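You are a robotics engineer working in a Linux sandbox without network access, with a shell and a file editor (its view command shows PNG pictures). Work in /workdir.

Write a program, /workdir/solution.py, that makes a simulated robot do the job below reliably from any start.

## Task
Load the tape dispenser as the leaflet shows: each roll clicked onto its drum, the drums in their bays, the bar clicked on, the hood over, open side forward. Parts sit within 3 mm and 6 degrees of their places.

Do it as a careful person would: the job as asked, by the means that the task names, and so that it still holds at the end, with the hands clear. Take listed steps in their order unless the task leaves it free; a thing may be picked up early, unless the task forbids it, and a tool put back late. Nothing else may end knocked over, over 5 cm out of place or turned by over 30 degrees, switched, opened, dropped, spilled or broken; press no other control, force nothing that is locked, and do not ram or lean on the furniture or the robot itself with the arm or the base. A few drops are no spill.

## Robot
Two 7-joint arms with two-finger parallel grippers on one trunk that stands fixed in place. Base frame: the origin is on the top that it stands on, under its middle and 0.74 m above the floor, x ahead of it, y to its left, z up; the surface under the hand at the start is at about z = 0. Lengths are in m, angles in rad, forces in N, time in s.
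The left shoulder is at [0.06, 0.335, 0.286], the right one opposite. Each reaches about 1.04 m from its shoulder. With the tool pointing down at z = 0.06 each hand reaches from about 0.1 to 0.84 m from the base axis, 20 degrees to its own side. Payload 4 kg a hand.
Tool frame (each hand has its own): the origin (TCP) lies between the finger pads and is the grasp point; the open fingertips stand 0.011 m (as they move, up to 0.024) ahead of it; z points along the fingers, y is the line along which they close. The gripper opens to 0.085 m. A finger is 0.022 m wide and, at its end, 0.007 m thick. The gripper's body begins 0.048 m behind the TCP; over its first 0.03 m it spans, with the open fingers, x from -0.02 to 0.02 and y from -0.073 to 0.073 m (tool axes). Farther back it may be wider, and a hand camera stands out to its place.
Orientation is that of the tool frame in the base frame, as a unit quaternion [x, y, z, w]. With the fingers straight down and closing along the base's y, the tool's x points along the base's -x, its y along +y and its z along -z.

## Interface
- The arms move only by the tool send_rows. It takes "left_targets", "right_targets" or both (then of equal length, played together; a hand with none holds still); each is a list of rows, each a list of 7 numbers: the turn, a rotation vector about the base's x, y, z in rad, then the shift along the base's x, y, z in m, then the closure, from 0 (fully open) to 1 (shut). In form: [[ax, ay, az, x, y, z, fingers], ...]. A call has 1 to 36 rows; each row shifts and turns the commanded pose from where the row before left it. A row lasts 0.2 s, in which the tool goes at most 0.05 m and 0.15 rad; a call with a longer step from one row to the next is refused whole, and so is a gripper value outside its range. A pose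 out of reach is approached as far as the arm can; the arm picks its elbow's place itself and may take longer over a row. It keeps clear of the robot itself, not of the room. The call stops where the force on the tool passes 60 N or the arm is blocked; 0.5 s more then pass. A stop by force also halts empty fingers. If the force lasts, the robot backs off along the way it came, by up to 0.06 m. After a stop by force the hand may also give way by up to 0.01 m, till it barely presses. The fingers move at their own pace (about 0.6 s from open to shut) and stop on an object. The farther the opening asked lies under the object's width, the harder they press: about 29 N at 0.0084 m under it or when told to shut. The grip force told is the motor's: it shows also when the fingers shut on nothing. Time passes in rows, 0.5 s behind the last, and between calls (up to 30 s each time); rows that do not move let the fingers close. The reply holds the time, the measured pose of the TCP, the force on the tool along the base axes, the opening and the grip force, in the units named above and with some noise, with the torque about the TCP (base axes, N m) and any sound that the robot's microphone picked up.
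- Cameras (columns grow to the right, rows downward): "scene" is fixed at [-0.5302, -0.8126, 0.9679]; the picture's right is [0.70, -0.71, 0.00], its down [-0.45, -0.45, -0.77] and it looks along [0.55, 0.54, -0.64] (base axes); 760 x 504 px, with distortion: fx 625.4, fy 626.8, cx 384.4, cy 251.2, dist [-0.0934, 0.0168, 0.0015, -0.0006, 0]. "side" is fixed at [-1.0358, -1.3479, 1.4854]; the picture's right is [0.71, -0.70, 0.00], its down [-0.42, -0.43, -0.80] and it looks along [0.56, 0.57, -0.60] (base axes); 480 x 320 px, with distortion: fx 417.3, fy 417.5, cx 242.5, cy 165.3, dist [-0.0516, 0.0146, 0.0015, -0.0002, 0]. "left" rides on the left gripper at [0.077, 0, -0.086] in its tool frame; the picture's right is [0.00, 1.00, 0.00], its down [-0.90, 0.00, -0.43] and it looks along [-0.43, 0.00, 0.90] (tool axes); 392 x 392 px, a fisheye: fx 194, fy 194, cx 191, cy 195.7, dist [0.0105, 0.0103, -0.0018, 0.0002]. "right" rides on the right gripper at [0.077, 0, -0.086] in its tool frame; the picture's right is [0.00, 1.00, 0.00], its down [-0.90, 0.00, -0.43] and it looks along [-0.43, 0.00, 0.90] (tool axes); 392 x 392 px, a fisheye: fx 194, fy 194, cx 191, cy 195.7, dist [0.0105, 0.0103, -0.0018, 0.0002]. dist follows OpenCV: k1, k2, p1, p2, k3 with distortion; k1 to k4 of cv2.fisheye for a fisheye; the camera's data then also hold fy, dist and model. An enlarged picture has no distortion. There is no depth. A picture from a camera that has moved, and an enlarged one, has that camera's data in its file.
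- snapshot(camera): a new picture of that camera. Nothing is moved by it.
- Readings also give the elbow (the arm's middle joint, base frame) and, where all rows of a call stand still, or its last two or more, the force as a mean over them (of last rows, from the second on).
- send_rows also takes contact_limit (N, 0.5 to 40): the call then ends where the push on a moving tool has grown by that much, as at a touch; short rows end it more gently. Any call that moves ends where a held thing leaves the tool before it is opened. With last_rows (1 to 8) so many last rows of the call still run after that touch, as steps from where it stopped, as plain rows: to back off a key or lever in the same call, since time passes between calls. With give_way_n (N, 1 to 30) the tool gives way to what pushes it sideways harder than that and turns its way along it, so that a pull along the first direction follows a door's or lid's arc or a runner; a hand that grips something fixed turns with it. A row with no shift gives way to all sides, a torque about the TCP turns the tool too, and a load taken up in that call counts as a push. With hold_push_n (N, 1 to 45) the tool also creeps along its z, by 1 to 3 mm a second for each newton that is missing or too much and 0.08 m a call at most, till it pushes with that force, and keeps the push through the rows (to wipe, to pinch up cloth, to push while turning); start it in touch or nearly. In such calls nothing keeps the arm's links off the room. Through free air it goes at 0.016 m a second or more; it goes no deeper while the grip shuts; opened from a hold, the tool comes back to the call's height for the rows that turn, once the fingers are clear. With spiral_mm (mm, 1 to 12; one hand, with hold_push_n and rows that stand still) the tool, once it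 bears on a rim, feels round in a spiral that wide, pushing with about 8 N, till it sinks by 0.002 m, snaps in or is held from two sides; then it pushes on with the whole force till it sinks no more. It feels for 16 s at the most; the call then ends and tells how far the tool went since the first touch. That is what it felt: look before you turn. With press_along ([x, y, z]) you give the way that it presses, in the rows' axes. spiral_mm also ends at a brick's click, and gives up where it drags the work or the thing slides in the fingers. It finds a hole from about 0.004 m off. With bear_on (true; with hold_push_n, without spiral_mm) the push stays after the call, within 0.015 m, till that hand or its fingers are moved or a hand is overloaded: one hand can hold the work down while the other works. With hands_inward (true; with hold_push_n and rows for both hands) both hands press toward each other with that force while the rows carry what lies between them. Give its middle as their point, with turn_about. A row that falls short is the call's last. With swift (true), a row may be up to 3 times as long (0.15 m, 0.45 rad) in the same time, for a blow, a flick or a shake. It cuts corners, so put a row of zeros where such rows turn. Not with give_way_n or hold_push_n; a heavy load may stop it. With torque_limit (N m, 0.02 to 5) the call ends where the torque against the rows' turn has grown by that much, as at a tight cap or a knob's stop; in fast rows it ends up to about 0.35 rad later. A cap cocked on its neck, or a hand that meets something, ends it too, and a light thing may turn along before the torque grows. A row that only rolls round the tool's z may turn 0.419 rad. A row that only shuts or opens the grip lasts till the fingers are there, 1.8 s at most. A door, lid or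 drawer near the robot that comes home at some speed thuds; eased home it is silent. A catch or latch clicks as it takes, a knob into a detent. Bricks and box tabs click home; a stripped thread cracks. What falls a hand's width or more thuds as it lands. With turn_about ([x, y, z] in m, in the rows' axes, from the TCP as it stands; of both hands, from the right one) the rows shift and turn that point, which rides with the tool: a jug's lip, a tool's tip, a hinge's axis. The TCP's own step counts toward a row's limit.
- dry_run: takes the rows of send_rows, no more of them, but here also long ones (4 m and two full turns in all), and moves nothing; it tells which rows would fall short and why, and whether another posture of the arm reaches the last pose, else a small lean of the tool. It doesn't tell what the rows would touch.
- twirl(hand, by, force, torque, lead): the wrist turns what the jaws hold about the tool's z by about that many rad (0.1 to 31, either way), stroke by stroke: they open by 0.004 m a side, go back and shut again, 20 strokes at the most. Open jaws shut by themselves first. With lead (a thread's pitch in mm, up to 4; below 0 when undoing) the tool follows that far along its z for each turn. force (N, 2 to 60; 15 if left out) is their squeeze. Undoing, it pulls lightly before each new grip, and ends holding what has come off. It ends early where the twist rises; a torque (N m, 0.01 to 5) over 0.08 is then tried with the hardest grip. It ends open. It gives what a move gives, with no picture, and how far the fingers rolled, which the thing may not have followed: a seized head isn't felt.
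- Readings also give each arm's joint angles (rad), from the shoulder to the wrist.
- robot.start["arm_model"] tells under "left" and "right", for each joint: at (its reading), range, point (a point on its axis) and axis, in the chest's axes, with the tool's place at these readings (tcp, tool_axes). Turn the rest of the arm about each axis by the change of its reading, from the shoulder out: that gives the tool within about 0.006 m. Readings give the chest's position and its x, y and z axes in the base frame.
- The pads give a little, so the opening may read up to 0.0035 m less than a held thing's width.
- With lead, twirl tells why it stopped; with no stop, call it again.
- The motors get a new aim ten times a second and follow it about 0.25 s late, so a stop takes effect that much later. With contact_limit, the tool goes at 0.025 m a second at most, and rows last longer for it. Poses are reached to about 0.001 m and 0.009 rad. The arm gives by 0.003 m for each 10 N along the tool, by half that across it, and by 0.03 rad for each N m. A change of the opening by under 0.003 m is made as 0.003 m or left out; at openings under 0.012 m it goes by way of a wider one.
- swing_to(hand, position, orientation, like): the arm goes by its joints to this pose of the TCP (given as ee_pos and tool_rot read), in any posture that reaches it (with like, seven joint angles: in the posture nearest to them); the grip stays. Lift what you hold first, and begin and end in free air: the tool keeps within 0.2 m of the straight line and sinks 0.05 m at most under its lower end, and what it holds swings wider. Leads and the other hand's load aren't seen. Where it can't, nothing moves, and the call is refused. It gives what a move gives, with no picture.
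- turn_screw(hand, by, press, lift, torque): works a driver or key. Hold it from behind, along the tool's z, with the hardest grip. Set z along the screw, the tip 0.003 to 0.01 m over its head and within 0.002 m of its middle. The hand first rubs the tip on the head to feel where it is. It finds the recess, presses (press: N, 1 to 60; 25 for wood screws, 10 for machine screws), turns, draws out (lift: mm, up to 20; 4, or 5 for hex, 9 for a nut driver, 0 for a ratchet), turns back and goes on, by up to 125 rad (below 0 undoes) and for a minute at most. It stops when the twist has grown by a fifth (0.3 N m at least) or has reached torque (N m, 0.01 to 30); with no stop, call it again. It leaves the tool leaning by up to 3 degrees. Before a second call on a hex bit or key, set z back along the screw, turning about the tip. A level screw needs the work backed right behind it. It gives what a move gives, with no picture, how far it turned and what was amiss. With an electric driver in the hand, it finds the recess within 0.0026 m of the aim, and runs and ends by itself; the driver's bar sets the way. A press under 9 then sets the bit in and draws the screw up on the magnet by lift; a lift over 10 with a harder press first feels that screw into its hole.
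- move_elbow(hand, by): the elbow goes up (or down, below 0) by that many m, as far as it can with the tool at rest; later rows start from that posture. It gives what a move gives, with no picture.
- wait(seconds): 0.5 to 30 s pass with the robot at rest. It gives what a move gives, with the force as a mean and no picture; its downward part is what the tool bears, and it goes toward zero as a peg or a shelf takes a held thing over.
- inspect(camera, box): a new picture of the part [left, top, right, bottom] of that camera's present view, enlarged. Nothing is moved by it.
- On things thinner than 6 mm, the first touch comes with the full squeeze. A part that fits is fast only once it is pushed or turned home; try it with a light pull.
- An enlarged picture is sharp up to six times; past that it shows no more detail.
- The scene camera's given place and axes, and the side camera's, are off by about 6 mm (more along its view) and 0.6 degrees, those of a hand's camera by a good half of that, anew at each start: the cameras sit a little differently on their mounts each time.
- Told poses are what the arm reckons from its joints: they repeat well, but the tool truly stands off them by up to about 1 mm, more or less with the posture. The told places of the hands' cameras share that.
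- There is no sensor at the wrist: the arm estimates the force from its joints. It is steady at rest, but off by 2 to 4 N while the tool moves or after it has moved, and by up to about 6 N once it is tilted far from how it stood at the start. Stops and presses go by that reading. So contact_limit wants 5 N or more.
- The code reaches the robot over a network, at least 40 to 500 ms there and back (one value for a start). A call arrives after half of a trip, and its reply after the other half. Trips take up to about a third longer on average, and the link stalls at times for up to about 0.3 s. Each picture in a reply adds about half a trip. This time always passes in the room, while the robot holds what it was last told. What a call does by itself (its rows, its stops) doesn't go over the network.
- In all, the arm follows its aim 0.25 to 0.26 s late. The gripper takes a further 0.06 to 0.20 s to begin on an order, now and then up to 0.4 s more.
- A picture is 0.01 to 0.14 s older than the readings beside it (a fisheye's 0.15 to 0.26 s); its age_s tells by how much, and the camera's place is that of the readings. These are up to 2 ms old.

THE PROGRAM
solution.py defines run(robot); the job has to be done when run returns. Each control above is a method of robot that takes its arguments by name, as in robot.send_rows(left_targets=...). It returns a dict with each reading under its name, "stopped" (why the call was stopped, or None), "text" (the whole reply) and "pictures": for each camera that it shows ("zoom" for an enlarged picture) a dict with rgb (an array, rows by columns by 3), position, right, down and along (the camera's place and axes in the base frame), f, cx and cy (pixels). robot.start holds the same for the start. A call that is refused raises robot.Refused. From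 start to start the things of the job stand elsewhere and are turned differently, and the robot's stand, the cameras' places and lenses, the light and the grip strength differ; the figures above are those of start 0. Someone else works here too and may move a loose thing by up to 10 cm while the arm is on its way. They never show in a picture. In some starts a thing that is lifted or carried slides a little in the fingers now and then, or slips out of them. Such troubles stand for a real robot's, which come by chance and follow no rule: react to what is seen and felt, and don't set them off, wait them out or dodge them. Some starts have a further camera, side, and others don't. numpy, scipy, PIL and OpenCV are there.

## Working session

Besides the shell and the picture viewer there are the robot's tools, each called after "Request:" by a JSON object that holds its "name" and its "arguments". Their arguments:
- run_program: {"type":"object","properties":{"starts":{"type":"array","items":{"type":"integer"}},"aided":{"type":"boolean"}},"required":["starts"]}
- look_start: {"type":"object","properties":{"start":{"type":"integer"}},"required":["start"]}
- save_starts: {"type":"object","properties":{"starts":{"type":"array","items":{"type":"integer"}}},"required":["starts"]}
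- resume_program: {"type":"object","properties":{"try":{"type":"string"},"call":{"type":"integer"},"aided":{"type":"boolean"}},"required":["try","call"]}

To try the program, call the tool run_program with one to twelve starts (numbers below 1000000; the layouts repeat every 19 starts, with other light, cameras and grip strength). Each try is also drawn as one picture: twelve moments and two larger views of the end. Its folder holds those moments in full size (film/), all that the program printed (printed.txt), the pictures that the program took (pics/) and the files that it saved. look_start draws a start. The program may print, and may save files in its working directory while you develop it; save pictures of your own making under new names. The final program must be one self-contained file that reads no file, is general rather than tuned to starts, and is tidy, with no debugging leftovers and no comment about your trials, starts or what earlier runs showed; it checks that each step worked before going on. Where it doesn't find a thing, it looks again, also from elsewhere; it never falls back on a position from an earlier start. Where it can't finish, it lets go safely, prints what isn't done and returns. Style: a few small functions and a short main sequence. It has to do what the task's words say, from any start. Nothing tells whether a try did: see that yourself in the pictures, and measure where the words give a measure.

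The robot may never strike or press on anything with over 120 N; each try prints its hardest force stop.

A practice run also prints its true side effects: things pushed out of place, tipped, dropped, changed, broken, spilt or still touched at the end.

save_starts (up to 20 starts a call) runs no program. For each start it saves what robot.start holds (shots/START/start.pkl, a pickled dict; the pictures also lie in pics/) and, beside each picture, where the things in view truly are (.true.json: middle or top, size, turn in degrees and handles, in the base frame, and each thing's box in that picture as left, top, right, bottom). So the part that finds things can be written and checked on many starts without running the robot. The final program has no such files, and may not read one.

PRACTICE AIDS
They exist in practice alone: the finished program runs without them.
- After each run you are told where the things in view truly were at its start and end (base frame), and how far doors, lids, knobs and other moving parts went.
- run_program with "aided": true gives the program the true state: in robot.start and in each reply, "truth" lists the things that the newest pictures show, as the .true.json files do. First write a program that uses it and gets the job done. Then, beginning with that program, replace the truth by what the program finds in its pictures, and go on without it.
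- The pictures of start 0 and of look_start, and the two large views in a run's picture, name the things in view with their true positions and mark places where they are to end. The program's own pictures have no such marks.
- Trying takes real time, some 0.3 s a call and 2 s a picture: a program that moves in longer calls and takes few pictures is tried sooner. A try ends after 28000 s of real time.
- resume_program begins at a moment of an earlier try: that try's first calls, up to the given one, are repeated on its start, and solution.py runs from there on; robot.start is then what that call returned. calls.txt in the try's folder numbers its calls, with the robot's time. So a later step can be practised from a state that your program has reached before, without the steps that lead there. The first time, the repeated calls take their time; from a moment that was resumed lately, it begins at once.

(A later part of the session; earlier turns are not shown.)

```bash
cd /workdir; grep EXP runs/038_start39/log.txt; cat dev/body.py; wc -l src/*.py
```

```text
  530.2 EXP trouble 0 no way to carry the 36 mm roll to its place
  607.2 EXP 15 left [ 1.16  0.69 -2.38] [0.16 3.62] z 0.7 tilt 0.3
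  654.6 EXP 30 right [ 2.1  -0.74 -3.14] [-0.13  3.19] z 0.0 tilt 0.4
  696.6 EXP 0 right [-0.07 -1.47 -2.94] [0.05 1.43] z -0.4 tilt 0.3
  716.1 EXP trouble 15 the 36 mm roll slipped out
  765.8 EXP 30 right [ 3.07 -0.18  2.56] [-0.32  0.74] z -1.3 tilt 0.3
  800.4 EXP 0 right [-0.49 -0.89 -2.59] [-0.32 -0.22] z -0.2 tilt 0.4
  844.7 EXP 15 right [ 0.12 -3.69 -2.01] [1.06 1.3 ] z 0.9 tilt 0.1
  862.5 EXP trouble 30 the 36 mm roll slipped out
match_pose=_mp
def body(b):
    colour=COL; width=ROLL_WIDTH[colour]
    drum,roll=b.things[colour+' drum'],b.things[f'{width} mm roll']; allg=roll.grasps
    places=[frame((ROLL_SEAT+width-8)*MM*Z)@turn@twin for turn in yaws(15) for twin in roll.twins]
    goal=Goal(drum,places,(0.1,0.016),4*MM); bad=0
    for i in range(N):
      try:
        tilt=TILTS[i%len(TILTS)]; _S['np']=4
        roll.grasps=[g for g in allg if g.width>.05 and abs(np.degrees(np.arccos(abs(g.tool[2,2])))-tilt)<2]
        if not roll.sure: find(b,roll)
        pick(b,roll,goal); hand=next(h for h in b.hands if h.load); g0=hand.grip
        if i and not locate_base(b,hand,drum): _log('EXP drum came along'); break
        if i%2: go_look(b,np.array([.3,.45 if hand.side=='left' else -.45,0]),.36,[],None,[hand])
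        put(b,hand,goal)
        if not roll.sure: find(b,roll)
        off=offsets(roll,goal); m=roll.middle
        _log('EXP',tilt,hand.side,(carry(hand.grip,m)-carry(g0,m))*1000,turn_between(g0,hand.grip)[:2]/DEG,f'z {off[1]*1000+width-8:.1f} tilt {off[2]/DEG:.1f}')
      except Trouble as t:
        _log('EXP trouble',tilt,t); rise(b); clear_hands(b); find(b,drum); bad+=1
        if bad>2: break
COL,N,TILTS='blue',21,(0,15,30)
  297 src/a_shapes.py
  112 src/b_arm.py
  158 src/c_vision.py
  137 src/d_search.py
  110 src/e_things.py
  271 src/f_hand.py
  372 src/g_look.py
  482 src/h_job.py
 1939 total
```

```bash
cd /workdir; cat src/h_job.py
```

```text
# ---------------------------------------------------------------- picking and placing

LIFT = 0.13
REGRASP_COST = 5.0
PICK_WAYS = (0.05 * Z, LIFT * Z)
NUDGES = np.array([(0, 0, 0), (1, 0, 0), (-1, 0, 0), (0, 1, 0), (0, -1, 0), (2, 0.7, 0), (-2, -0.7, 0),
                   (-0.7, 2, 0), (0.7, -2, 0)]) * MM


def grasp_costs(hand, thing):
    """For each grasp, the cost of taking the thing from where it lies, and the posture over it."""
    tools = thing.pose @ np.array([grasp.tool for grasp in thing.grasps])
    usable = (tools[:, 2, 2] < -0.3) & (np.abs(tools[:, 2, 1]) < 0.2)
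    cost, joints = np.full(len(tools), np.inf), np.zeros((len(tools), 7))
    room = Room(hand, [thing], other_arm=False)
    for opening in {grasp.opening for grasp in thing.grasps}:
        some = usable & [grasp.opening == opening for grasp in thing.grasps]
        if some.any():
            cost[some], joints[some] = room.rate(tools[some], hand_balls(opening), PICK_WAYS)
    return cost + [grasp.cost for grasp in thing.grasps], joints


def off_diagonal(drum, tools):
    """0 where the fingers close midway between a drum's spokes, 1 where they close along a spoke."""
    closing = tools[..., :3, 1] @ drum.pose[:3, :3]
    return (closing[..., 0] ** 2 - closing[..., 1] ** 2) ** 2


def goal_costs(hand, thing, grasps, goal):
    """Costs and postures, by grasp and by pose of the goal, of bringing the thing there."""
    tools = (goal.base.pose @ np.array(goal.poses))[None] @ np.array([grasp.tool for grasp in grasps])[:, None]
    cost, joints = np.full(tools.shape[:2], np.inf), np.zeros((*tools.shape[:2], 7))
    room, ways = Room(hand, [thing], other_arm=False), (goal.stages[0] / 2 * Z, goal.stages[0] * Z)
    least = -4 * MM if len(grasps) == 1 else -1 * MM
    for opening in {grasp.opening for grasp in grasps}:
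        some = (tools[..., 2, 2] < -0.3) & np.array([[grasp.opening == opening] for grasp in grasps])
        if some.any():
            cost[some], joints[some] = room.rate(tools[some], hand_balls(opening - 4 * MM), ways, least)
    return cost + 10 * thing.soft * off_diagonal(goal.base, tools), joints


def direct_costs(bench, thing, goal):
    return {hand: goal_costs(hand, thing, thing.grasps, goal)[0].min(1) for hand in bench.hands}


def detour_cost(hand, direct):
    """The cost of going on to the goal with a new grasp, of the other hand or of the same."""
    return min(REGRASP_COST + direct[hand.other].min(), 2 * REGRASP_COST + direct[hand].min())


def onward_costs(bench, thing, goal):
    """By hand and grasp, the cost of going on to the goal, if there is one."""
    if goal is None:
        return dict.fromkeys(bench.hands, 0)
    direct = direct_costs(bench, thing, goal)
    return {hand: np.minimum(direct[hand], detour_cost(hand, direct)) for hand in bench.hands}


def best_pick(bench, thing, onward):
    """The cheapest way to take the thing: its cost, the hand, the grasp and the posture over it."""
    choices = []
    for hand in bench.hands:
        cost, joints = grasp_costs(hand, thing)
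        cost += onward[hand]
        choices.append((cost.min(), hand, thing.grasps[cost.argmin()], joints[cost.argmin()]))
    return min(choices, key=lambda choice: choice[0])


def cost_if(bench, moved, pose, thing, goal):
    """What it would cost to take a thing to its goal, if it or another lay somewhere else."""
    real, moved.pose = moved.pose, pose
    cost = best_pick(bench, thing, onward_costs(bench, thing, goal))[0]
    moved.pose = real
    return cost


def close_in(bench, hand, thing, grasp, way, distances):
    """Comes to a grasp from one side, looking at the thing at each distance, and shuts the fingers."""
    for distance in distances:
        expected = thing.pose
        hand.reach(frame(distance * way) @ thing.pose @ grasp.tool, speed=0.015)
        if not locate(bench, hand, thing, KNOWN * (2, 2, 2, 2, 2, 3), LOOSE, TUMBLED) or apart(expected, thing.pose)[0] > 0.015:
            thing.sure = False
            raise Trouble(f"the {thing.name} isn't where it was")
    hand.reach(frame(0.016 * way) @ thing.pose @ grasp.tool)
    hand.reach(thing.pose @ grasp.tool, speed=0.004, contact_limit=7)
    hand.take_hold(thing, grasp)


def pick(bench, thing, goal):
    """Takes a thing up; or, if it is hemmed in, the part that is in the way."""
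    cost, hand, grasp, joints = best_pick(bench, thing, onward_costs(bench, thing, goal))
    if cost == np.inf:
        for other in bench.things.values():
            if goal and other.grasps and other.sure and other not in (thing, goal.base):
                if cost_if(bench, other, None, thing, goal) < np.inf:
                    return pick(bench, other, None)
        thing.sure = False
        raise Trouble(f"no way to carry the {thing.name} to its place")
    hand.set_opening(grasp.opening)
    travel(hand, joints)
    close_in(bench, hand, thing, grasp, Z, (LIFT, 0.04))
    bench.sounds = ""
    hand.reach(raised(hand.pose, 0.02), speed=0.005)
    hand.reach(raised(hand.pose, LIFT - 0.02), speed=0.015)


def meeting_poses(giver):
    """Tool poses in which a hand holds its load out to the other."""
    toward = np.sign(giver.other.chain.points[0, 1])
    poses = []
    for x, y, z in itertools.product((0.27, 0.38, 0.5), (-0.16, 0, 0.16), (0.24, 0.36)):
        for bearing, slope in itertools.product((40, 80), (0, 45, 80)):
            pointing = carry(spin(toward * bearing * DEG) @ spin(slope * DEG, Y), X)
            poses += [axes_frame(unit(np.cross(Z, pointing)), pointing, (x, y, z)) @ roll for roll in QUARTERS]
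    return np.array(poses)


def receiving_costs(taker, thing, pose, giver_balls):
    """For each grasp, the cost of taking the thing from the other hand, and the posture before it."""
    room = Room(taker, [thing], other_arm=False, extra=giver_balls)
    tools = pose @ np.array([grasp.tool for grasp in thing.grasps])
    cost, joints = np.full(len(tools), np.inf), np.zeros((len(tools), 7))
    for opening in {grasp.opening for grasp in thing.grasps}:
        some = np.array([grasp.opening == opening and grasp.square for grasp in thing.grasps])
        if some.any():
            cost[some], joints[some] = room.rate(tools[some], hand_balls(opening), (-0.045 * Z, -0.09 * Z),
                                                 least=8 * MM, in_tool=True, upright=0.1)
    return cost + [grasp.cost for grasp in thing.grasps], joints


def meeting_posture(giver, onward):
    """The posture in which a hand's load is best taken over by the other hand."""
    tools, plans = meeting_poses(giver), []
    room = Room(giver, other_arm=False)
    cost, joints = room.rate(tools, giver.carried(), (-0.07 * Z,), least=0.03, in_tool=True, upright=0.1)
    for k in np.argsort(cost + RANDOM.uniform(0, 0.7, len(cost))):
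        if cost[k] == np.inf or len(plans) > 24 and min(plan[0] for plan in plans) < np.inf:
            break
        posture = giver.chain.solve(tools[k:k + 1], joints[k])[0]
        body = giver.chain.balls(posture, hand_balls(giver.opening))[0]
        taking = receiving_costs(giver.other, giver.load, tools[k] @ giver.grip, body)[0]
        plans.append((cost[k] + (taking + onward).min(), posture[0]))
    total, posture = min(plans, key=lambda plan: plan[0], default=(np.inf, None))
    if total == np.inf:
        raise Trouble(f"no way to pass the {giver.load.name} from hand to hand")
    return posture


def hand_over(bench, giver, goal):
    thing, taker = giver.load, giver.other
    onward = onward_costs(bench, thing, goal)[taker]
    posture = meeting_posture(giver, onward)
    travel(giver, posture)
    locate_load(bench, giver)
    cost, joints = receiving_costs(taker, thing, thing.pose, giver.body())
    k = np.argmin(cost + onward)
    grasp, meeting = thing.grasps[k], giver.pose
    try:
        if cost[k] + onward[k] == np.inf:
            raise Trouble(f"the {thing.name} is held out badly")
        taker.set_opening(grasp.opening)
        if not follow(taker, joints[k]):
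            travel(taker, joints[k])
            if not follow(giver, posture):
                raise Trouble("the hands can't meet")
        close_in(bench, taker, thing, grasp, -(thing.pose @ grasp.tool)[:3, 2], (0.09, 0.035))
    except Trouble:
        giver.shunned.append(meeting)
        if np.linalg.norm(taker.pose[:3, 3] - thing.centre) < 0.1:
            taker.move(taker.pose @ frame(-0.07 * Z), speed=0.012)
        raise
    giver.let_go(giver.width + 0.02)
    giver.reach(giver.pose @ frame(-0.07 * Z), speed=0.012)


def held_grasp(hand):
    tool = inverse(hand.grip)
    nearest = min(hand.load.grasps, key=lambda g: abs(g.width - hand.width) + np.linalg.norm((g.tool - tool)[:3, 3]))
    return nearest._replace(tool=tool)


def sink(hand, target, slack):
    """Goes down till something is touched; tells whether the tool came within slack of the target."""
    for limit in (6, 8):
        hand.move(raised(target, -1 * MM), speed=0.0025, contact_limit=limit)
        hand.check_load()
        if hand.pose[2, 3] - target[2, 3] < slack:
            return True
    return False


def take_aim(bench, hand, goal, place, first):
    """Looks at the load and at its base, and lines them up; gives the tool's pose for the place."""
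    if not locate_load(bench, hand) and first:
        raise Trouble(f"the {hand.load.name} can't be made out in the hand")
    if not locate_base(bench, hand, goal.base) and first:
        goal.base.sure = False
        raise Trouble(f"the {goal.base.name} isn't where it was")
    target = goal.base.pose @ place @ inverse(hand.grip)
    for _ in range(3):
        off = carry(target @ hand.grip, hand.load.probes) - carry(hand.load.pose, hand.load.probes)
        if np.abs(off[:, :2]).max() > 0.45 * MM:
            hand.move(raised(target, -off[:, 2].mean()), speed=0.005)
    return target


def lower(bench, hand, goal, place):
    """Lowers the load stage by stage. Where it catches on an edge, it is tried a little to the side."""
    stages, nudges = [*goal.stages[1:], 0], list(NUDGES)
    hand.reach(raised(goal.base.pose @ place @ inverse(hand.grip), goal.stages[0]))
    while stages:
        target = take_aim(bench, hand, goal, frame(nudges[0]) @ place, len(stages) == len(goal.stages))
        height = hand.pose[2, 3]
        if sink(hand, raised(target, stages[0]), goal.slack):
            stages.pop(0)
            continue
        hand.move(raised(hand.pose, min(height - hand.pose[2, 3], 0.014)), speed=0.005)
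        nudges.pop(0)
        if not nudges:
            hand.shunned.append(hand.pose)
            raise Trouble(f"the {hand.load.name} catches on something")


def back_off(hand, grasp):
    hand.let_go(grasp.opening - 4 * MM)
    hand.reach(raised(hand.pose, 0.03), speed=0.006)
    hand.reach(raised(hand.pose, 0.065))


def put(bench, hand, goal):
    """Sets the load in its place, lets go, and looks where it has come to lie."""
    thing, grasp = hand.load, held_grasp(hand)
    cost, joints = goal_costs(hand, thing, [grasp], goal)
    k = np.argmin(cost[0])
    travel(hand, joints[0, k])
    lower(bench, hand, goal, goal.poses[k])
    if grasp.width > grasp.opening:
        sink(hand, raised(hand.pose, 10 * MM - 2 * thing.middle[2]), 4 * MM)
    thing.sure = False
    back_off(hand, grasp)
    thing.pose = goal.base.pose @ goal.poses[k]
    falls = (9 * MM - 2 * thing.middle[2], -2 * MM) if thing.soft else (0,)
    thing.sure = locate(bench, hand, thing, KNOWN * (1, 1, 2, 4, 4, 4), LOOSE, TUMBLED, TUMBLED, heights=falls)


def free_places(bench, thing):
    """Some poses on the table, in the leaflet's frame, and how much room the thing has in each."""
    spots = lattice(np.arange(-0.5, 0.51, 0.04), np.arange(-0.5, -0.17, 0.04), 0)
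    rest = thing.rests[0][0] @ max(thing.twins, key=lambda twin: (thing.pose @ twin)[2, 2])
    places = np.array([frame(spot) @ turn @ rest for spot in spots for turn in yaws(45)])
    taken = [carry(t.pose, t.shape.skin) for t in bench.things.values() if t.pose is not None and t is not thing]
    taken += [hand.chain.column[:, :3] for hand in bench.hands] + [MAST[:1, :3]]
    outlines = carry(bench.things["leaflet"].pose @ places, thing.probes[::3])
    room = cKDTree(np.vstack(taken)[:, :2]).query(outlines[..., :2], distance_upper_bound=0.1)[0].min(1).clip(0, 0.1)
    best = np.argsort(-room * RANDOM.uniform(0.3, 1, len(room)))[:300]
    return places[best], room[best]


def set_down(bench, hand, goal=None):
    """Lays the load on a free part of the table, from where it can be taken on to the goal.

    Tells whether there is such a place.
    """
    thing, grasp, leaflet = hand.load, held_grasp(hand), bench.things["leaflet"]
    places, room = free_places(bench, thing)
    cost, joints = (values[0] for values in goal_costs(hand, thing, [grasp], Goal(leaflet, places, (LIFT,), 0)))
    cost += 8 * np.exp(-room / 0.03) + 3 * apart(leaflet.pose @ places, thing.pose)[0]
    tried = [k for k in np.argsort(cost + RANDOM.uniform(0, 2, len(cost)))[:16] if cost[k] < np.inf]
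    if not tried:
        return False
    k = min(tried, key=lambda k: cost[k] + 2 * (cost_if(bench, thing, leaflet.pose @ places[k], thing, goal)))
    travel(hand, joints[k])
    locate_load(bench, hand)
    target = leaflet.pose @ places[k] @ inverse(hand.grip)
    hand.reach(raised(target, 0.06))
    sink(hand, raised(target, -4 * MM), 7 * MM)
    back_off(hand, grasp)
    thing.sure = locate(bench, hand, thing, LYING, TUMBLED)
    return True


def rise(bench):
    """Takes both hands up out of the things."""
    for hand in bench.hands:
        lowest = carry(hand.pose, hand.carried()[:, :3])[:, 2].min()
        if lowest < bench.floor:
            hand.move(raised(hand.pose, bench.floor + 0.01 - lowest), speed=0.012)


def offsets(thing, goal):
    """How far the thing is from the nearest pose of the goal: sideways, upward, and in angle."""
    places = goal.base.pose @ np.array(goal.poses)
    shift, angle = thing.centre - carry(places, thing.middle), apart(places, thing.pose)[1]
    k = np.argmin(np.linalg.norm(shift, axis=1) + 0.03 * angle)
    if len(goal.poses) > 8:
        angle[k] = np.arccos(np.clip(places[k, :3, 2] @ thing.pose[:3, 2], -1, 1))
    return np.linalg.norm(shift[k, :2]), shift[k, 2], angle[k]


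def is_at(thing, goal, side=3 * MM, height=2.8 * MM, angle=5 * DEG):
    return thing.sure and bool(np.all(np.abs(offsets(thing, goal)) < (side, height, angle)))


def pass_on(bench, hand, goal, stuck):
    """Puts the load in its place, or takes it anew where that is the better way."""
    thing = hand.load
    cost = goal_costs(hand, thing, [held_grasp(hand)], goal)[0].min()
    needs_turning = thing.kind == "drum" or thing.kind == "bar" and hand.grip[2, 2] > -0.3
    if cost < detour_cost(hand, direct_costs(bench, thing, goal)) + 1 and not stuck:
        put(bench, hand, goal)
    elif needs_turning or not set_down(bench, hand, goal):
        hand_over(bench, hand, goal)


def bring(bench, thing, goal, done):
    """Works on a thing till it is in its place, whatever it takes: finding, picking, passing, putting."""
    setbacks = 0
    for _ in range(24):
        holder = next((hand for hand in bench.hands if hand.load), None)
        try:
            if holder and holder.load is not thing:
                set_down(bench, holder)
            elif not goal.base.sure:
                find(bench, goal.base)
                if goal.base.pose[2, 2] < 0.97:
                    raise Missing(f"the {goal.base.name} has fallen over")
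            elif holder:
                pass_on(bench, holder, goal, setbacks % 4 == 3)
            elif not thing.sure:
                find(bench, thing)
            elif not done():
                pick(bench, thing, goal)
            else:
                return
            setbacks += setbacks % 4 == 3
        except Missing:
            raise
        except Trouble as trouble:
            print(f"{trouble}; trying again")
            setbacks += 1
            rise(bench)
    raise Trouble(f"the {thing.name} wouldn't go into its place")


def press(bench, thing, base, place, presses):
    """Presses a thing home on its base with the fingertips; tells whether it clicked."""
    tools, choices = base.pose @ place @ np.array([grasp.tool for grasp in presses]), []
    for hand in bench.hands:
        room = Room(hand, [thing, base], other_arm=False)
        cost, joints = room.rate(tools, hand_balls(presses[0].opening), PICK_WAYS)
        cost += [grasp.cost for grasp in presses] + 0.3 * thing.soft * off_diagonal(base, tools)
        choices.append((cost.min(), hand, presses[cost.argmin()], joints[cost.argmin()]))
    cost, hand, grasp, joints = min(choices, key=lambda choice: choice[0])
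    if cost == np.inf:
        raise Trouble(f"no way to press on the {thing.name}")
    hand.set_opening(grasp.opening)
    travel(hand, joints)
    hand.reach(raised(hand.pose, -0.05))
    if not locate_base(bench, hand, base):
        base.sure = thing.sure = False
        raise Trouble(f"the {base.name} isn't where it was")
    target = base.pose @ place @ grasp.tool
    hand.reach(raised(target, 0.045))
    sink(hand, raised(target, -2 * MM), 6 * MM)
    for force in (24, 34, 42):
        if "snap" not in bench.sounds:
            hand.send([np.zeros(6)] * 5, hold_push_n=force, press_along=[0, 0, -1])
    hand.reach(raised(hand.pose, 0.09))
    return "snap" in bench.sounds


def insist(bench, step, *arguments):
    """Does a step, and does it again if it goes wrong."""
    for tries_left in range(3, -1, -1):
        try:
            return step(bench, *arguments)
        except Trouble as trouble:
            if not tries_left:
                raise
            print(f"{trouble}; beginning the step anew")
            clear_hands(bench)


def clear_hands(bench):
    rise(bench)
    for hand in bench.hands:
        for _ in range(3):
            try:
                if hand.load:
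                    set_down(bench, hand)
            except Trouble as trouble:
                print(trouble)
            rise(bench)


# ---------------------------------------------------------------- the job

def hole_goal(board, x):
    places = [frame((x * MM, 0, HOLE_FLOOR * MM)) @ turn for turn in yaws(15)]
    return Goal(board, places, (0.11, 0.018), 3 * MM)


def stand_in_board(bench, drum, width):
    """Sees to it that the drum stands in a hole of the board where it can be worked on."""
    board = bench.things["board"]
    for thing in (board, drum):
        if not thing.sure:
            find(bench, thing)
    others = [t.centre for t in bench.things.values() if t.grasps and t is not drum and t.pose is not None
              and not t.soft]
    choices = []
    for x in HOLES_X:
        goal = hole_goal(board, x)
        tools = board.pose @ goal.poses[0] @ np.array([grasp.tool for grasp in rim_presses(width)])
        if min(np.linalg.norm((centre - tools[:, :3, 3].mean(0))[:2]) for centre in others) > 0.075:
            cost = min(Room(hand, [drum], False).rate(tools, hand_balls(0.074), PICK_WAYS)[0].min()
                       for hand in bench.hands)
            choices.append((min(cost, 50) - 4 * is_at(drum, goal, 5 * MM, 6 * MM, 6 * DEG), x))
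    if not choices:
        raise Trouble("no hole of the board is free")
    goal = hole_goal(board, min(choices)[1])
    bring(bench, drum, goal, lambda: is_at(drum, goal, 5 * MM, 6 * MM, 6 * DEG))


def load_drum(bench, colour):
    """Clicks the roll onto its drum, which from then on count as one thing."""
    width = ROLL_WIDTH[colour]
    drum, roll, loaded = map(bench.things.get, (f"{colour} drum", f"{width} mm roll", f"loaded {colour} drum"))
    stand_in_board(bench, drum, width)
    places = [frame((ROLL_SEAT + width - 8) * MM * Z) @ turn @ twin for turn in yaws(15) for twin in roll.twins]
    goal = Goal(drum, places, (0.1, 0.016), 4 * MM)
    bring(bench, roll, goal, lambda: is_at(roll, goal, 8 * MM, width * MM, 13 * DEG))
    if not press(bench, roll, drum, np.eye(4), rim_presses(width)):
        drum.sure = roll.sure = bench.things["board"].sure = False
        raise Trouble(f"the {roll.name} didn't click")
    loaded.pose, loaded.sure = drum.pose, True
    for part in (drum, roll):
        part.pose, part.sure = None, False


def fill_bay(bench, colour):
    half = (ROLL_SEAT + ROLL_WIDTH[colour] / 2) * MM
    seat = frame((BAY_X[colour] * MM - half, AXLE_Y * MM, AXLE_Z * MM), np.pi / 2 * Y)
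    goal = Goal(bench.things["dispenser"], [seat @ turn for turn in yaws(10)], (0.11, 0.026), 2.5 * MM)
    loaded = bench.things[f"loaded {colour} drum"]
    if loaded.pose is None:
        load_drum(bench, colour)
    bring(bench, loaded, goal, lambda: is_at(loaded, goal))


def fit_bar(bench):
    """Clicks the bar on. Its faces look alike, but it clicks only the right way up."""
    bar, seat = bench.things["bar"], frame((0, POST_Y * MM, (POST_Z + 6) * MM))
    goal = Goal(bench.things["dispenser"], [seat @ turn for turn in QUARTERS[::2]], (0.085, 0.02), 6 * MM)
    bring(bench, bar, goal, lambda: is_at(bar, goal, height=6 * MM))
    if not press(bench, bar, goal.base, raised(seat, 6 * MM), bar_presses()):
        bar.pose, bar.sure = bar.pose @ bar.twins[1], False
        raise Trouble("the bar didn't click, and is to be turned over")
    goal.base.shape.join(bar.shape, seat)
    bar.pose, bar.sure = None, False


def fit_hood(bench):
    hood, seat = bench.things["hood"], frame((0, AXLE_Y * MM, PLATE_Z * MM))
    goal = Goal(bench.things["dispenser"], [seat], (0.12, 0.078, 0.014), 2.5 * MM)
    bring(bench, hood, goal, lambda: is_at(hood, goal))


def run(robot):
    bench = Bench(robot)
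    steps = {"finding the dispenser": (get_bearings,), "finding the parts": (survey,),
             **{f"the {colour} drum with its roll": (fill_bay, colour) for colour in ROLL_WIDTH},
             "the bar": (fit_bar,), "the hood": (fit_hood,)}
    for name in list(steps):
        try:
            insist(bench, *steps[name])
        except Trouble as trouble:
            print(f"Giving up: {trouble}. Not done: {', '.join(steps)}.")
            break
        del steps[name]
    clear_hands(bench)
```

```bash
cd /workdir; cat src/e_things.py src/f_hand.py; cat runs/038_start39/printed.txt | head -30
```

```text
# ---------------------------------------------------------------- the things and how they are held

Grasp = namedtuple("Grasp", "tool width opening cost square")
# Poses in the frame of a base thing, the heights over them at which the aim is checked,
# and how far over them a thing may come to rest.
Goal = namedtuple("Goal", "base poses stages slack")


def yaws(step):
    return [spin(angle * DEG) for angle in range(0, 360, step)]


def pinches(point, into, closing, width, opening, tilts, copies, cost=0.0):
    """Grasps with the lowest corner of the pads at a point (mm), leaning by these degrees."""
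    grasps = []
    for tilt, across in itertools.product(sorted({*tilts, *-np.array(tilts)}), (closing, -closing)):
        z = carry(spin(tilt * DEG, across), into)
        x = np.cross(across, z)
        lead = PAD_HALF * np.sign(tilt) * (x - np.cross(across, into) * max(0, 1 - abs(tilt) / 45))
        tool = axes_frame(across, z, np.array(point) * MM + lead - tip_reach(width * MM) * z)
        grasps += [Grasp(copy @ tool, width * MM, opening * MM, cost + 0.6 * (tilt / 45) ** 2, tilt == 0)
                   for copy in copies]
    return grasps


def stub_grasps(width):
    half_turn = yaws(15)[:12]
    return (pinches((0, 0, ROLL_SEAT + width + 2), -Z, Y, 10, 28, (0, 15, 30, 45, 58), half_turn)
            + pinches((0, 0, 8), Z, Y, 10, 28, (0, 30), half_turn))


def face_grasps(width):
    copies = [quarter @ spin(turn * DEG) for quarter in QUARTERS for turn in (35, 45, 55)]
    return pinches((30, 0, ROLL_SEAT + width / 2), -X, Z, width, width + 14, (0,), copies)


def roll_grasps(width):
    """From within, on the backs of the fingers, which keeps the roll round; or else by its wall."""
    flips = [np.eye(4), frame((0, 0, width * MM), np.pi * X)]
    turns = [turn @ flip for turn in yaws(15) for flip in flips]
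    within = pinches((0, 0, width - 10), -Z, Y, 64, 46, (0, 15, 30), turns[:24])
    return ([grasp._replace(square=False) for grasp in within]
            + pinches((0, 41.7, max(2, width - 26)), -Z, Y, 8.3, 17, (0, 15, 30, 45, 58), turns, 3))


def rim_presses(width):
    return pinches((0, 0, ROLL_SEAT + width), -Z, Y, 74, 74, (0, 15, 30, 45), yaws(15)[:12])


def bar_presses():
    """With the fingers side by side along the bar, or shut and across it."""
    return (pinches((0, 0, 0), -Z, X, 4, 4, (0, 15, 30), [np.eye(4)])
            + pinches((0, 0, 0), -Z, Y, 0, 0, (0, 15, 30, 45), [np.eye(4)], 0.5))


def bar_grasps():
    flips = [np.eye(4), spin(np.pi, X)]
    tilts = (0, 15, 30, 45)
    flat = [pinches((x, 0, -3), -Z, Y, 16, 29, tilts, flips, abs(x) / 20) for x in (0, -25, 25, -45, 45)]
    on_edge = [pinches((x, 5, 0), Y, Z, 12, 29, tilts, flips, 1) for x in (-50, 50)]
    return sum(flat + on_edge, [])


class Thing:
    """A thing's model, the ways it can lie (tilt, turn and period in degrees), and where it is.

    Its mark is a shape that tells its front from its back; pinched is its shape in a hard grip.
    Its twins are the turns after which it looks the same.
    """

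    def __init__(self, name, shape, rests, grasps=(), mark=None, soft=False, pinched=None):
        self.name, self.kind, self.shape, self.grasps = name, name.split()[-1], shape, list(grasps)
        self.mark, self.soft, self.pinched = mark, soft, pinched
        self.rests = []
        for tilt, turn, period in rests:
            pose = spin(tilt * DEG, X) @ spin(turn * DEG)
            self.rests.append((raised(pose, -carry(pose, shape.skin)[:, 2].min()), period * DEG))
        self.middle = (shape.skin.min(0) + shape.skin.max(0)) / 2
        self.probes = shape.skin[thinned(shape.skin, np.ptp(shape.skin, axis=0).max() / 8)]
        self.twins = [np.eye(4)]
        if self.kind in ("roll", "bar"):
            self.twins.append(frame(2 * self.middle * Z, np.pi * X))
        self.pose, self.sure, self.identified, self.clarity = None, False, False, 1.0

    @property
    def centre(self):
        return carry(self.pose, self.middle)


def make_things():
    dispenser = dispenser_shape()
    knob = pinches((0, 0, 118), -Z, Y, 19, 36, (0, 15, 30, 45), yaws(15)[:12])
    things = [Thing("leaflet", leaflet_shape(), [(0, 0, 360)]),
              Thing("carton", carton_shape(), [(0, 0, 180)]),
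              Thing("dispenser", dispenser, [(0, 0, 360)], mark=dispenser),
              Thing("board", board_shape(), [(0, 0, 180)]),
              Thing("hood", hood_shape(), [(0, 0, 180)], knob, mark=skirt_shape()),
              Thing("bar", bar_shape(), [(0, 0, 180), (90, 0, 180)], bar_grasps())]
    for colour, width in ROLL_WIDTH.items():
        fallen = [(tilt, 45, 360) for tilt in (19, 98, 148)]
        wheel = [(tilt, turn, 360) for tilt in (19, 90, 162) for turn in (0, 45)]
        things += [Thing(f"{colour} drum", drum_shape(colour), [(0, 0, 90), (180, 0, 90), *fallen],
                         stub_grasps(width)),
                   Thing(f"{width} mm roll", roll_shape(width), [(0, 0, 1), (90, 0, 180)], roll_grasps(width),
                         soft=True),
                   Thing(f"loaded {colour} drum", loaded_shape(colour), [(0, 0, 90), (180, 0, 90), *wheel],
                         stub_grasps(width) + face_grasps(width), pinched=loaded_shape(colour, 0.1))]
    return {thing.name: thing for thing in things}


# ---------------------------------------------------------------- moving

class Hand:
    """One arm: its readings, its moves and what it holds."""

    def __init__(self, bench, side):
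        self.bench, self.side = bench, side
        self.chain = Chain(bench.robot.start, side)
        self.eye = inverse(self.pose) @ camera_pose(bench.robot.start["pictures"][side])
        self.asked = self.opening
        self.load, self.grip, self.width, self.felt = None, None, 0, None
        self.shunned = []

    def reading(self, name):
        return self.bench.state[f"{self.side}_{name}"]

    @property
    def pose(self):
        return frame(self.reading("ee_pos"), Rotation.from_quat(self.reading("tool_rot")).as_rotvec())

    @property
    def joints(self):
        return np.array(self.reading("joint angles"))

    @property
    def opening(self):
        return float(np.clip(self.reading("gripper_width"), 0, OPEN))

    @property
    def squeeze(self):
        return self.reading("finger_force")

    @property
    def other(self):
        return next(hand for hand in self.bench.hands if hand is not self)

    def carried(self):
        """The hand and its load as balls in the tool's frame."""
        if not self.load:
            return hand_balls(self.opening)
        points = carry(self.grip, self.load.probes)
        return np.vstack([hand_balls(self.opening), np.c_[points, np.full(len(points), 4 * MM)]])

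    def body(self):
        return self.chain.balls(self.joints, hand_balls(self.opening))[0]

    def send(self, steps, **limits):
        rows = [[*map(float, step), 1 - self.asked / OPEN] for step in steps]
        return self.bench.call("send_rows", **{f"{self.side}_targets": rows}, **limits)

    def set_opening(self, opening):
        if abs(opening - self.asked) > 1e-4:
            self.asked = opening
            self.send([np.zeros(6)])

    def move(self, pose, speed=0.025, **limits):
        """Goes straight to the pose; tells whether the move was stopped."""
        way = np.r_[turn_between(self.pose, pose), pose[:3, 3] - self.pose[:3, 3]]
        count = min(36, int(max(np.linalg.norm(way[:3]) / 0.1, np.linalg.norm(way[3:]) / speed)) + 1)
        return bool(self.send([way / count] * count, **limits)["stopped"])

    def reach(self, pose, **limits):
        """A straight move that has to arrive."""
        for _ in range(3):
            self.move(pose, **limits)
            self.check_load()
            distance, angle = apart(self.pose, pose)
            if distance < 3 * MM and angle < 2 * DEG:
                return
        self.shunned.append(pose)
        raise Trouble(f"the {self.side} hand was held up")

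    def swing(self, joints, halvings=2):
        """Goes by the joints, in legs that are short enough to follow the planned way."""
        for goal in np.linspace(self.joints, joints, int(np.abs(joints - self.joints).max() / 1.3) + 2)[1:]:
            pose = self.chain.forward(goal)[0][0]
            try:
                self.bench.call("swing_to", hand=self.side, position=pose[:3, 3].tolist(), like=goal.tolist(),
                                orientation=Rotation.from_matrix(pose[:3, :3]).as_quat().tolist())
            except Refusal:
                if halvings:
                    self.swing((self.joints + goal) / 2, halvings - 1)
                    self.swing(goal, halvings - 1)
            self.check_load()
            if apart(self.pose, pose)[0] > 0.015:
                raise Trouble(f"the {self.side} arm didn't get through")

    def shut_gently(self, opening):
        """Finds the lightest grip that holds: more than about 2 N would flatten a ring."""
        for attempt in range(12):
            self.set_opening(opening + 5 * MM)
            self.asked = opening
            self.send([np.zeros(6)] * 4)
            if 0.55 < self.squeeze < 2 + 0.2 * attempt or opening < 6 * MM:
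                return
            if self.squeeze < 2:
                opening -= FINGER_STEP
            else:
                opening = max(opening + FINGER_STEP, self.opening - 0.4 * MM)

    def take_hold(self, thing, grasp):
        within = grasp.width > grasp.opening
        if thing.soft and not within:
            self.shut_gently(grasp.width)
        else:
            self.set_opening(grasp.width * within)
        if not -6.5 * MM < self.opening - grasp.width < 3.5 * MM or self.squeeze < 0.5 and not within:
            self.set_opening(grasp.opening)
            thing.sure = False
            raise Trouble(f"the fingers missed the {thing.name}")
        self.load, self.grip, self.width, self.felt = thing, inverse(self.pose) @ thing.pose, self.opening, thing.pose

    def let_go(self, opening):
        self.load = None
        self.set_opening(opening)

    def track_load(self, squeeze_before):
        """Keeps up with the load's pose, and with the place where it was last felt."""
        self.load.pose = self.pose @ self.grip
        if max(squeeze_before, self.squeeze) > 0.5:
            self.felt = self.load.pose

    def check_load(self, unseen=False):
        if self.load and (self.opening < self.width / 2 or unseen and self.squeeze < 0.5):
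            thing, self.load = self.load, None
            thing.pose, thing.sure = self.felt, False
            raise Trouble(f"the {thing.name} slipped out")


class Room:
    """What one arm has to keep clear of: with the other arm as it stands, or else folded away."""

    def __init__(self, hand, without=(), other_arm=True, extra=MAST[:0]):
        self.hand, things = hand, hand.bench.things
        skins = [carry(t.pose, t.shape.skin) for t in things.values()
                 if t.pose is not None and t is not hand.load and t not in without]
        self.things = cKDTree(np.vstack(skins + [-Z]))
        other = hand.other
        self.balls = np.vstack([MAST, extra, other.chain.column, other.body() if other_arm else other.chain.folded])
        self.body = cKDTree(self.balls[:, :3])
        self.wall = hand.bench.wall()

    def gaps(self, joints, carried):
        """For each posture the least gap to anything but the table, and the height of its lowest point."""
        balls = self.hand.chain.balls(joints, carried)
        centres, radii = balls[..., :3], balls[..., 3]
        distance, nearest = self.body.query(centres, k=3, distance_upper_bound=0.2)
        gap = (distance - self.balls[nearest.clip(0, len(self.balls) - 1), 3]).min(-1)
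        gap = np.minimum(gap, self.things.query(centres, distance_upper_bound=0.12, eps=0.02)[0])
        gap = np.minimum(gap, centres @ self.wall[:3] + self.wall[3])
        own = np.concatenate([np.broadcast_to(self.hand.chain.column[::2], (len(balls), 5, 4)), balls[:, :5]], 1)
        far = np.linalg.norm(centres[:, 14:, None] - own[:, None, :, :3], axis=-1) - own[:, None, :, 3]
        gap[:, 14:] = np.minimum(gap[:, 14:], far.min(-1))
        return (gap - radii).min(1).clip(None, 0.06), (centres[..., 2] - radii).min(1)

    def rate(self, tools, carried, ways=(), least=3 * MM, in_tool=False, upright=0.7):
        """Cost of each tool pose, come to from these offsets, and the posture at the farthest offset."""
        chain, hand = self.hand.chain, self.hand
        _, first, copies = np.unique(tools[:, :3].round(4) + 0.0, axis=0, return_index=True, return_inverse=True)
        tools = tools[first]
        joints, fine = chain.solve(tools)
        cost = np.where(fine, upright * (np.arccos(-tools[:, 2, 2].clip(-1, 1)) / (45 * DEG)) ** 2, np.inf)
        for pose in hand.shunned:
            distance, angle = apart(tools, pose)
            cost += 3 * np.exp(-(distance / 0.15) ** 2 - (angle / 0.5) ** 2)
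        for way in (0 * Z, *ways):
            left = np.flatnonzero(cost < np.inf)
            if not len(left):
                break
            poses = tools[left]
            poses[:, :3, 3] += poses[:, :3, :3] @ way if in_tool else way
            reached, fine = chain.solve(poses, joints[left]) if way.any() else (joints[left], True)
            gap, lowest = self.gaps(reached, carried)
            fine &= (np.abs(reached - joints[left]).max(1) < 0.9) & (gap > least) & (lowest > 0)
            crowding = 3 * np.exp(-gap.clip(0) / 0.006) + 0.8 * np.exp(-gap.clip(0) / 0.03)
            cost[left] += np.where(fine, (crowding + strain(reached)) / (1 + len(ways)) ** 0.5, np.inf)
            joints[left] = reached
        cost += 0.06 * np.abs(joints - hand.joints).max(1)
        return cost[copies.ravel()], joints[copies.ravel()]

    def route(self, goal):
        """Postures that lead to the goal through free air, high over the table."""
        start, carried = self.hand.joints, self.hand.carried()
        gap, lowest = self.gaps(np.array([start, goal]), carried)
        if gap[1] < -2 * MM or lowest[1] < 0.03:
            return None
        margin = np.minimum(0.022, np.minimum(0.7 * gap, gap - 2 * MM))
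        floor = np.minimum(self.hand.bench.floor, lowest - 0.008)

        def free(joints):
            ends = np.abs(joints[:, None] - [start, goal]).max(-1) < 0.35
            gaps, heights = self.gaps(joints, carried)
            return (gaps > np.where(ends, margin, 0.022).min(1)) & (heights > floor.min())

        def leg_free(a, b):
            return free(np.linspace(a, b, int(np.abs(b - a) @ (25, 25, 15, 20, 10, 10, 4)) + 2)).all()

        if leg_free(start, goal):
            return [goal]
        between = start + RANDOM.uniform(-0.1, 1.1, (500, 1)) * (goal - start)
        drawn_in = self.hand.chain.facing(0, -0.1)[0] - between
        between += RANDOM.uniform(0, 1, (500, 1)) * drawn_in * (0, 1, 1, 1, 1, 1, 0)
        between += RANDOM.normal(size=(500, 7)) * (0.3, 0.2, 0.05, 0.25, 0.2, 0.3, 0.3) * RANDOM.uniform(0, 1.3, (500, 1))
        between = between.clip(self.hand.chain.limits[:, 0] + 0.1, self.hand.chain.limits[:, 1] - 0.1)
        nodes = np.vstack([start, goal, between[free(between)][:200]])
        lengths, checked = cdist(*[nodes * (1, 1, 0.7, 0.8, 0.5, 0.5, 0.2)] * 2) + 0.15, set()
        for _ in range(600):
            before = dijkstra(lengths, indices=1, return_predecessors=True)[1]
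            path = [0]
            while path[-1] > 1 or len(path) == 1:
                path.append(before[path[-1]])
            if path[-1] < 0:
                break
            for a, b in zip(path, path[1:]):
                if (a, b) not in checked and not leg_free(nodes[a], nodes[b]):
                    lengths[a, b] = lengths[b, a] = 0
                    break
                checked.add((a, b))
            else:
                return nodes[path[1:]]
        return None


def strain(joints):
    """A cost for postures that are stretched, twisted, behind the mast or near the ends of the joints."""
    size = np.abs(joints)
    excess = np.array([(joints[:, 0] - 1.85) / 0.25, (0.55 - size[:, 3]) / 0.25, (size[:, 3] - 2.3) / 0.2,
                       (size[:, 5] - 1.8) / 0.2, (size[:, 6] - 2.4) / 0.5])
    return (np.sum(excess.clip(0) ** 2, 0) + 2 * size[:, 2] ** 2 + 0.1 * size[:, 4] ** 2
            + 0.4 * np.exp(-(size[:, 5] / 0.25) ** 2))


def make_way(hand, postures):
    """Folds the other arm away if it is near these postures."""
    other = hand.other
    busy = hand.chain.balls(postures, hand.carried()).reshape(-1, 4)[::2]

    def gap(joints):
        balls = other.chain.balls(joints, other.carried())[:, ::2]
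        return np.array([(cdist(b[:, :3], busy[:, :3]) - b[:, 3:] - busy[:, 3]).min() for b in balls])

    if gap(other.joints)[0] > 0.09:
        return
    parks = np.vstack([other.chain.facing(np.arange(-2.1, 2.2, 0.3), lean, 1.65) for lean in (-0.1, -0.35, -0.55)])
    parks[:, 6] = other.joints[6].clip(-2.5, 2.5)
    cost = 3 * np.exp(-gap(parks) / 0.06) + 0.15 * np.abs(parks - other.joints).max(1)
    cost += 0.5 * (parks[:, 0] - 0.9).clip(0) + strain(parks)
    cost[Room(other).gaps(parks, other.carried())[0] < 0.03] = np.inf
    for k in np.argsort(cost)[:3]:
        if cost[k] == np.inf or follow(other, parks[k]):
            return


def follow(hand, goal):
    """Takes an arm to a posture while the other stays; tells whether there was a way."""
    legs = Room(hand).route(goal)
    for leg in [] if legs is None else legs:
        hand.swing(leg)
    return legs is not None


def travel(hand, goal):
    make_way(hand, np.linspace(hand.joints, goal, 5)[1:])
    try:
        if not follow(hand, goal):
            raise Trouble(f"no free way for the {hand.side} arm")
    except Trouble:
        hand.shunned.append(hand.chain.forward(goal)[0][0])
        raise


troubles 4
```

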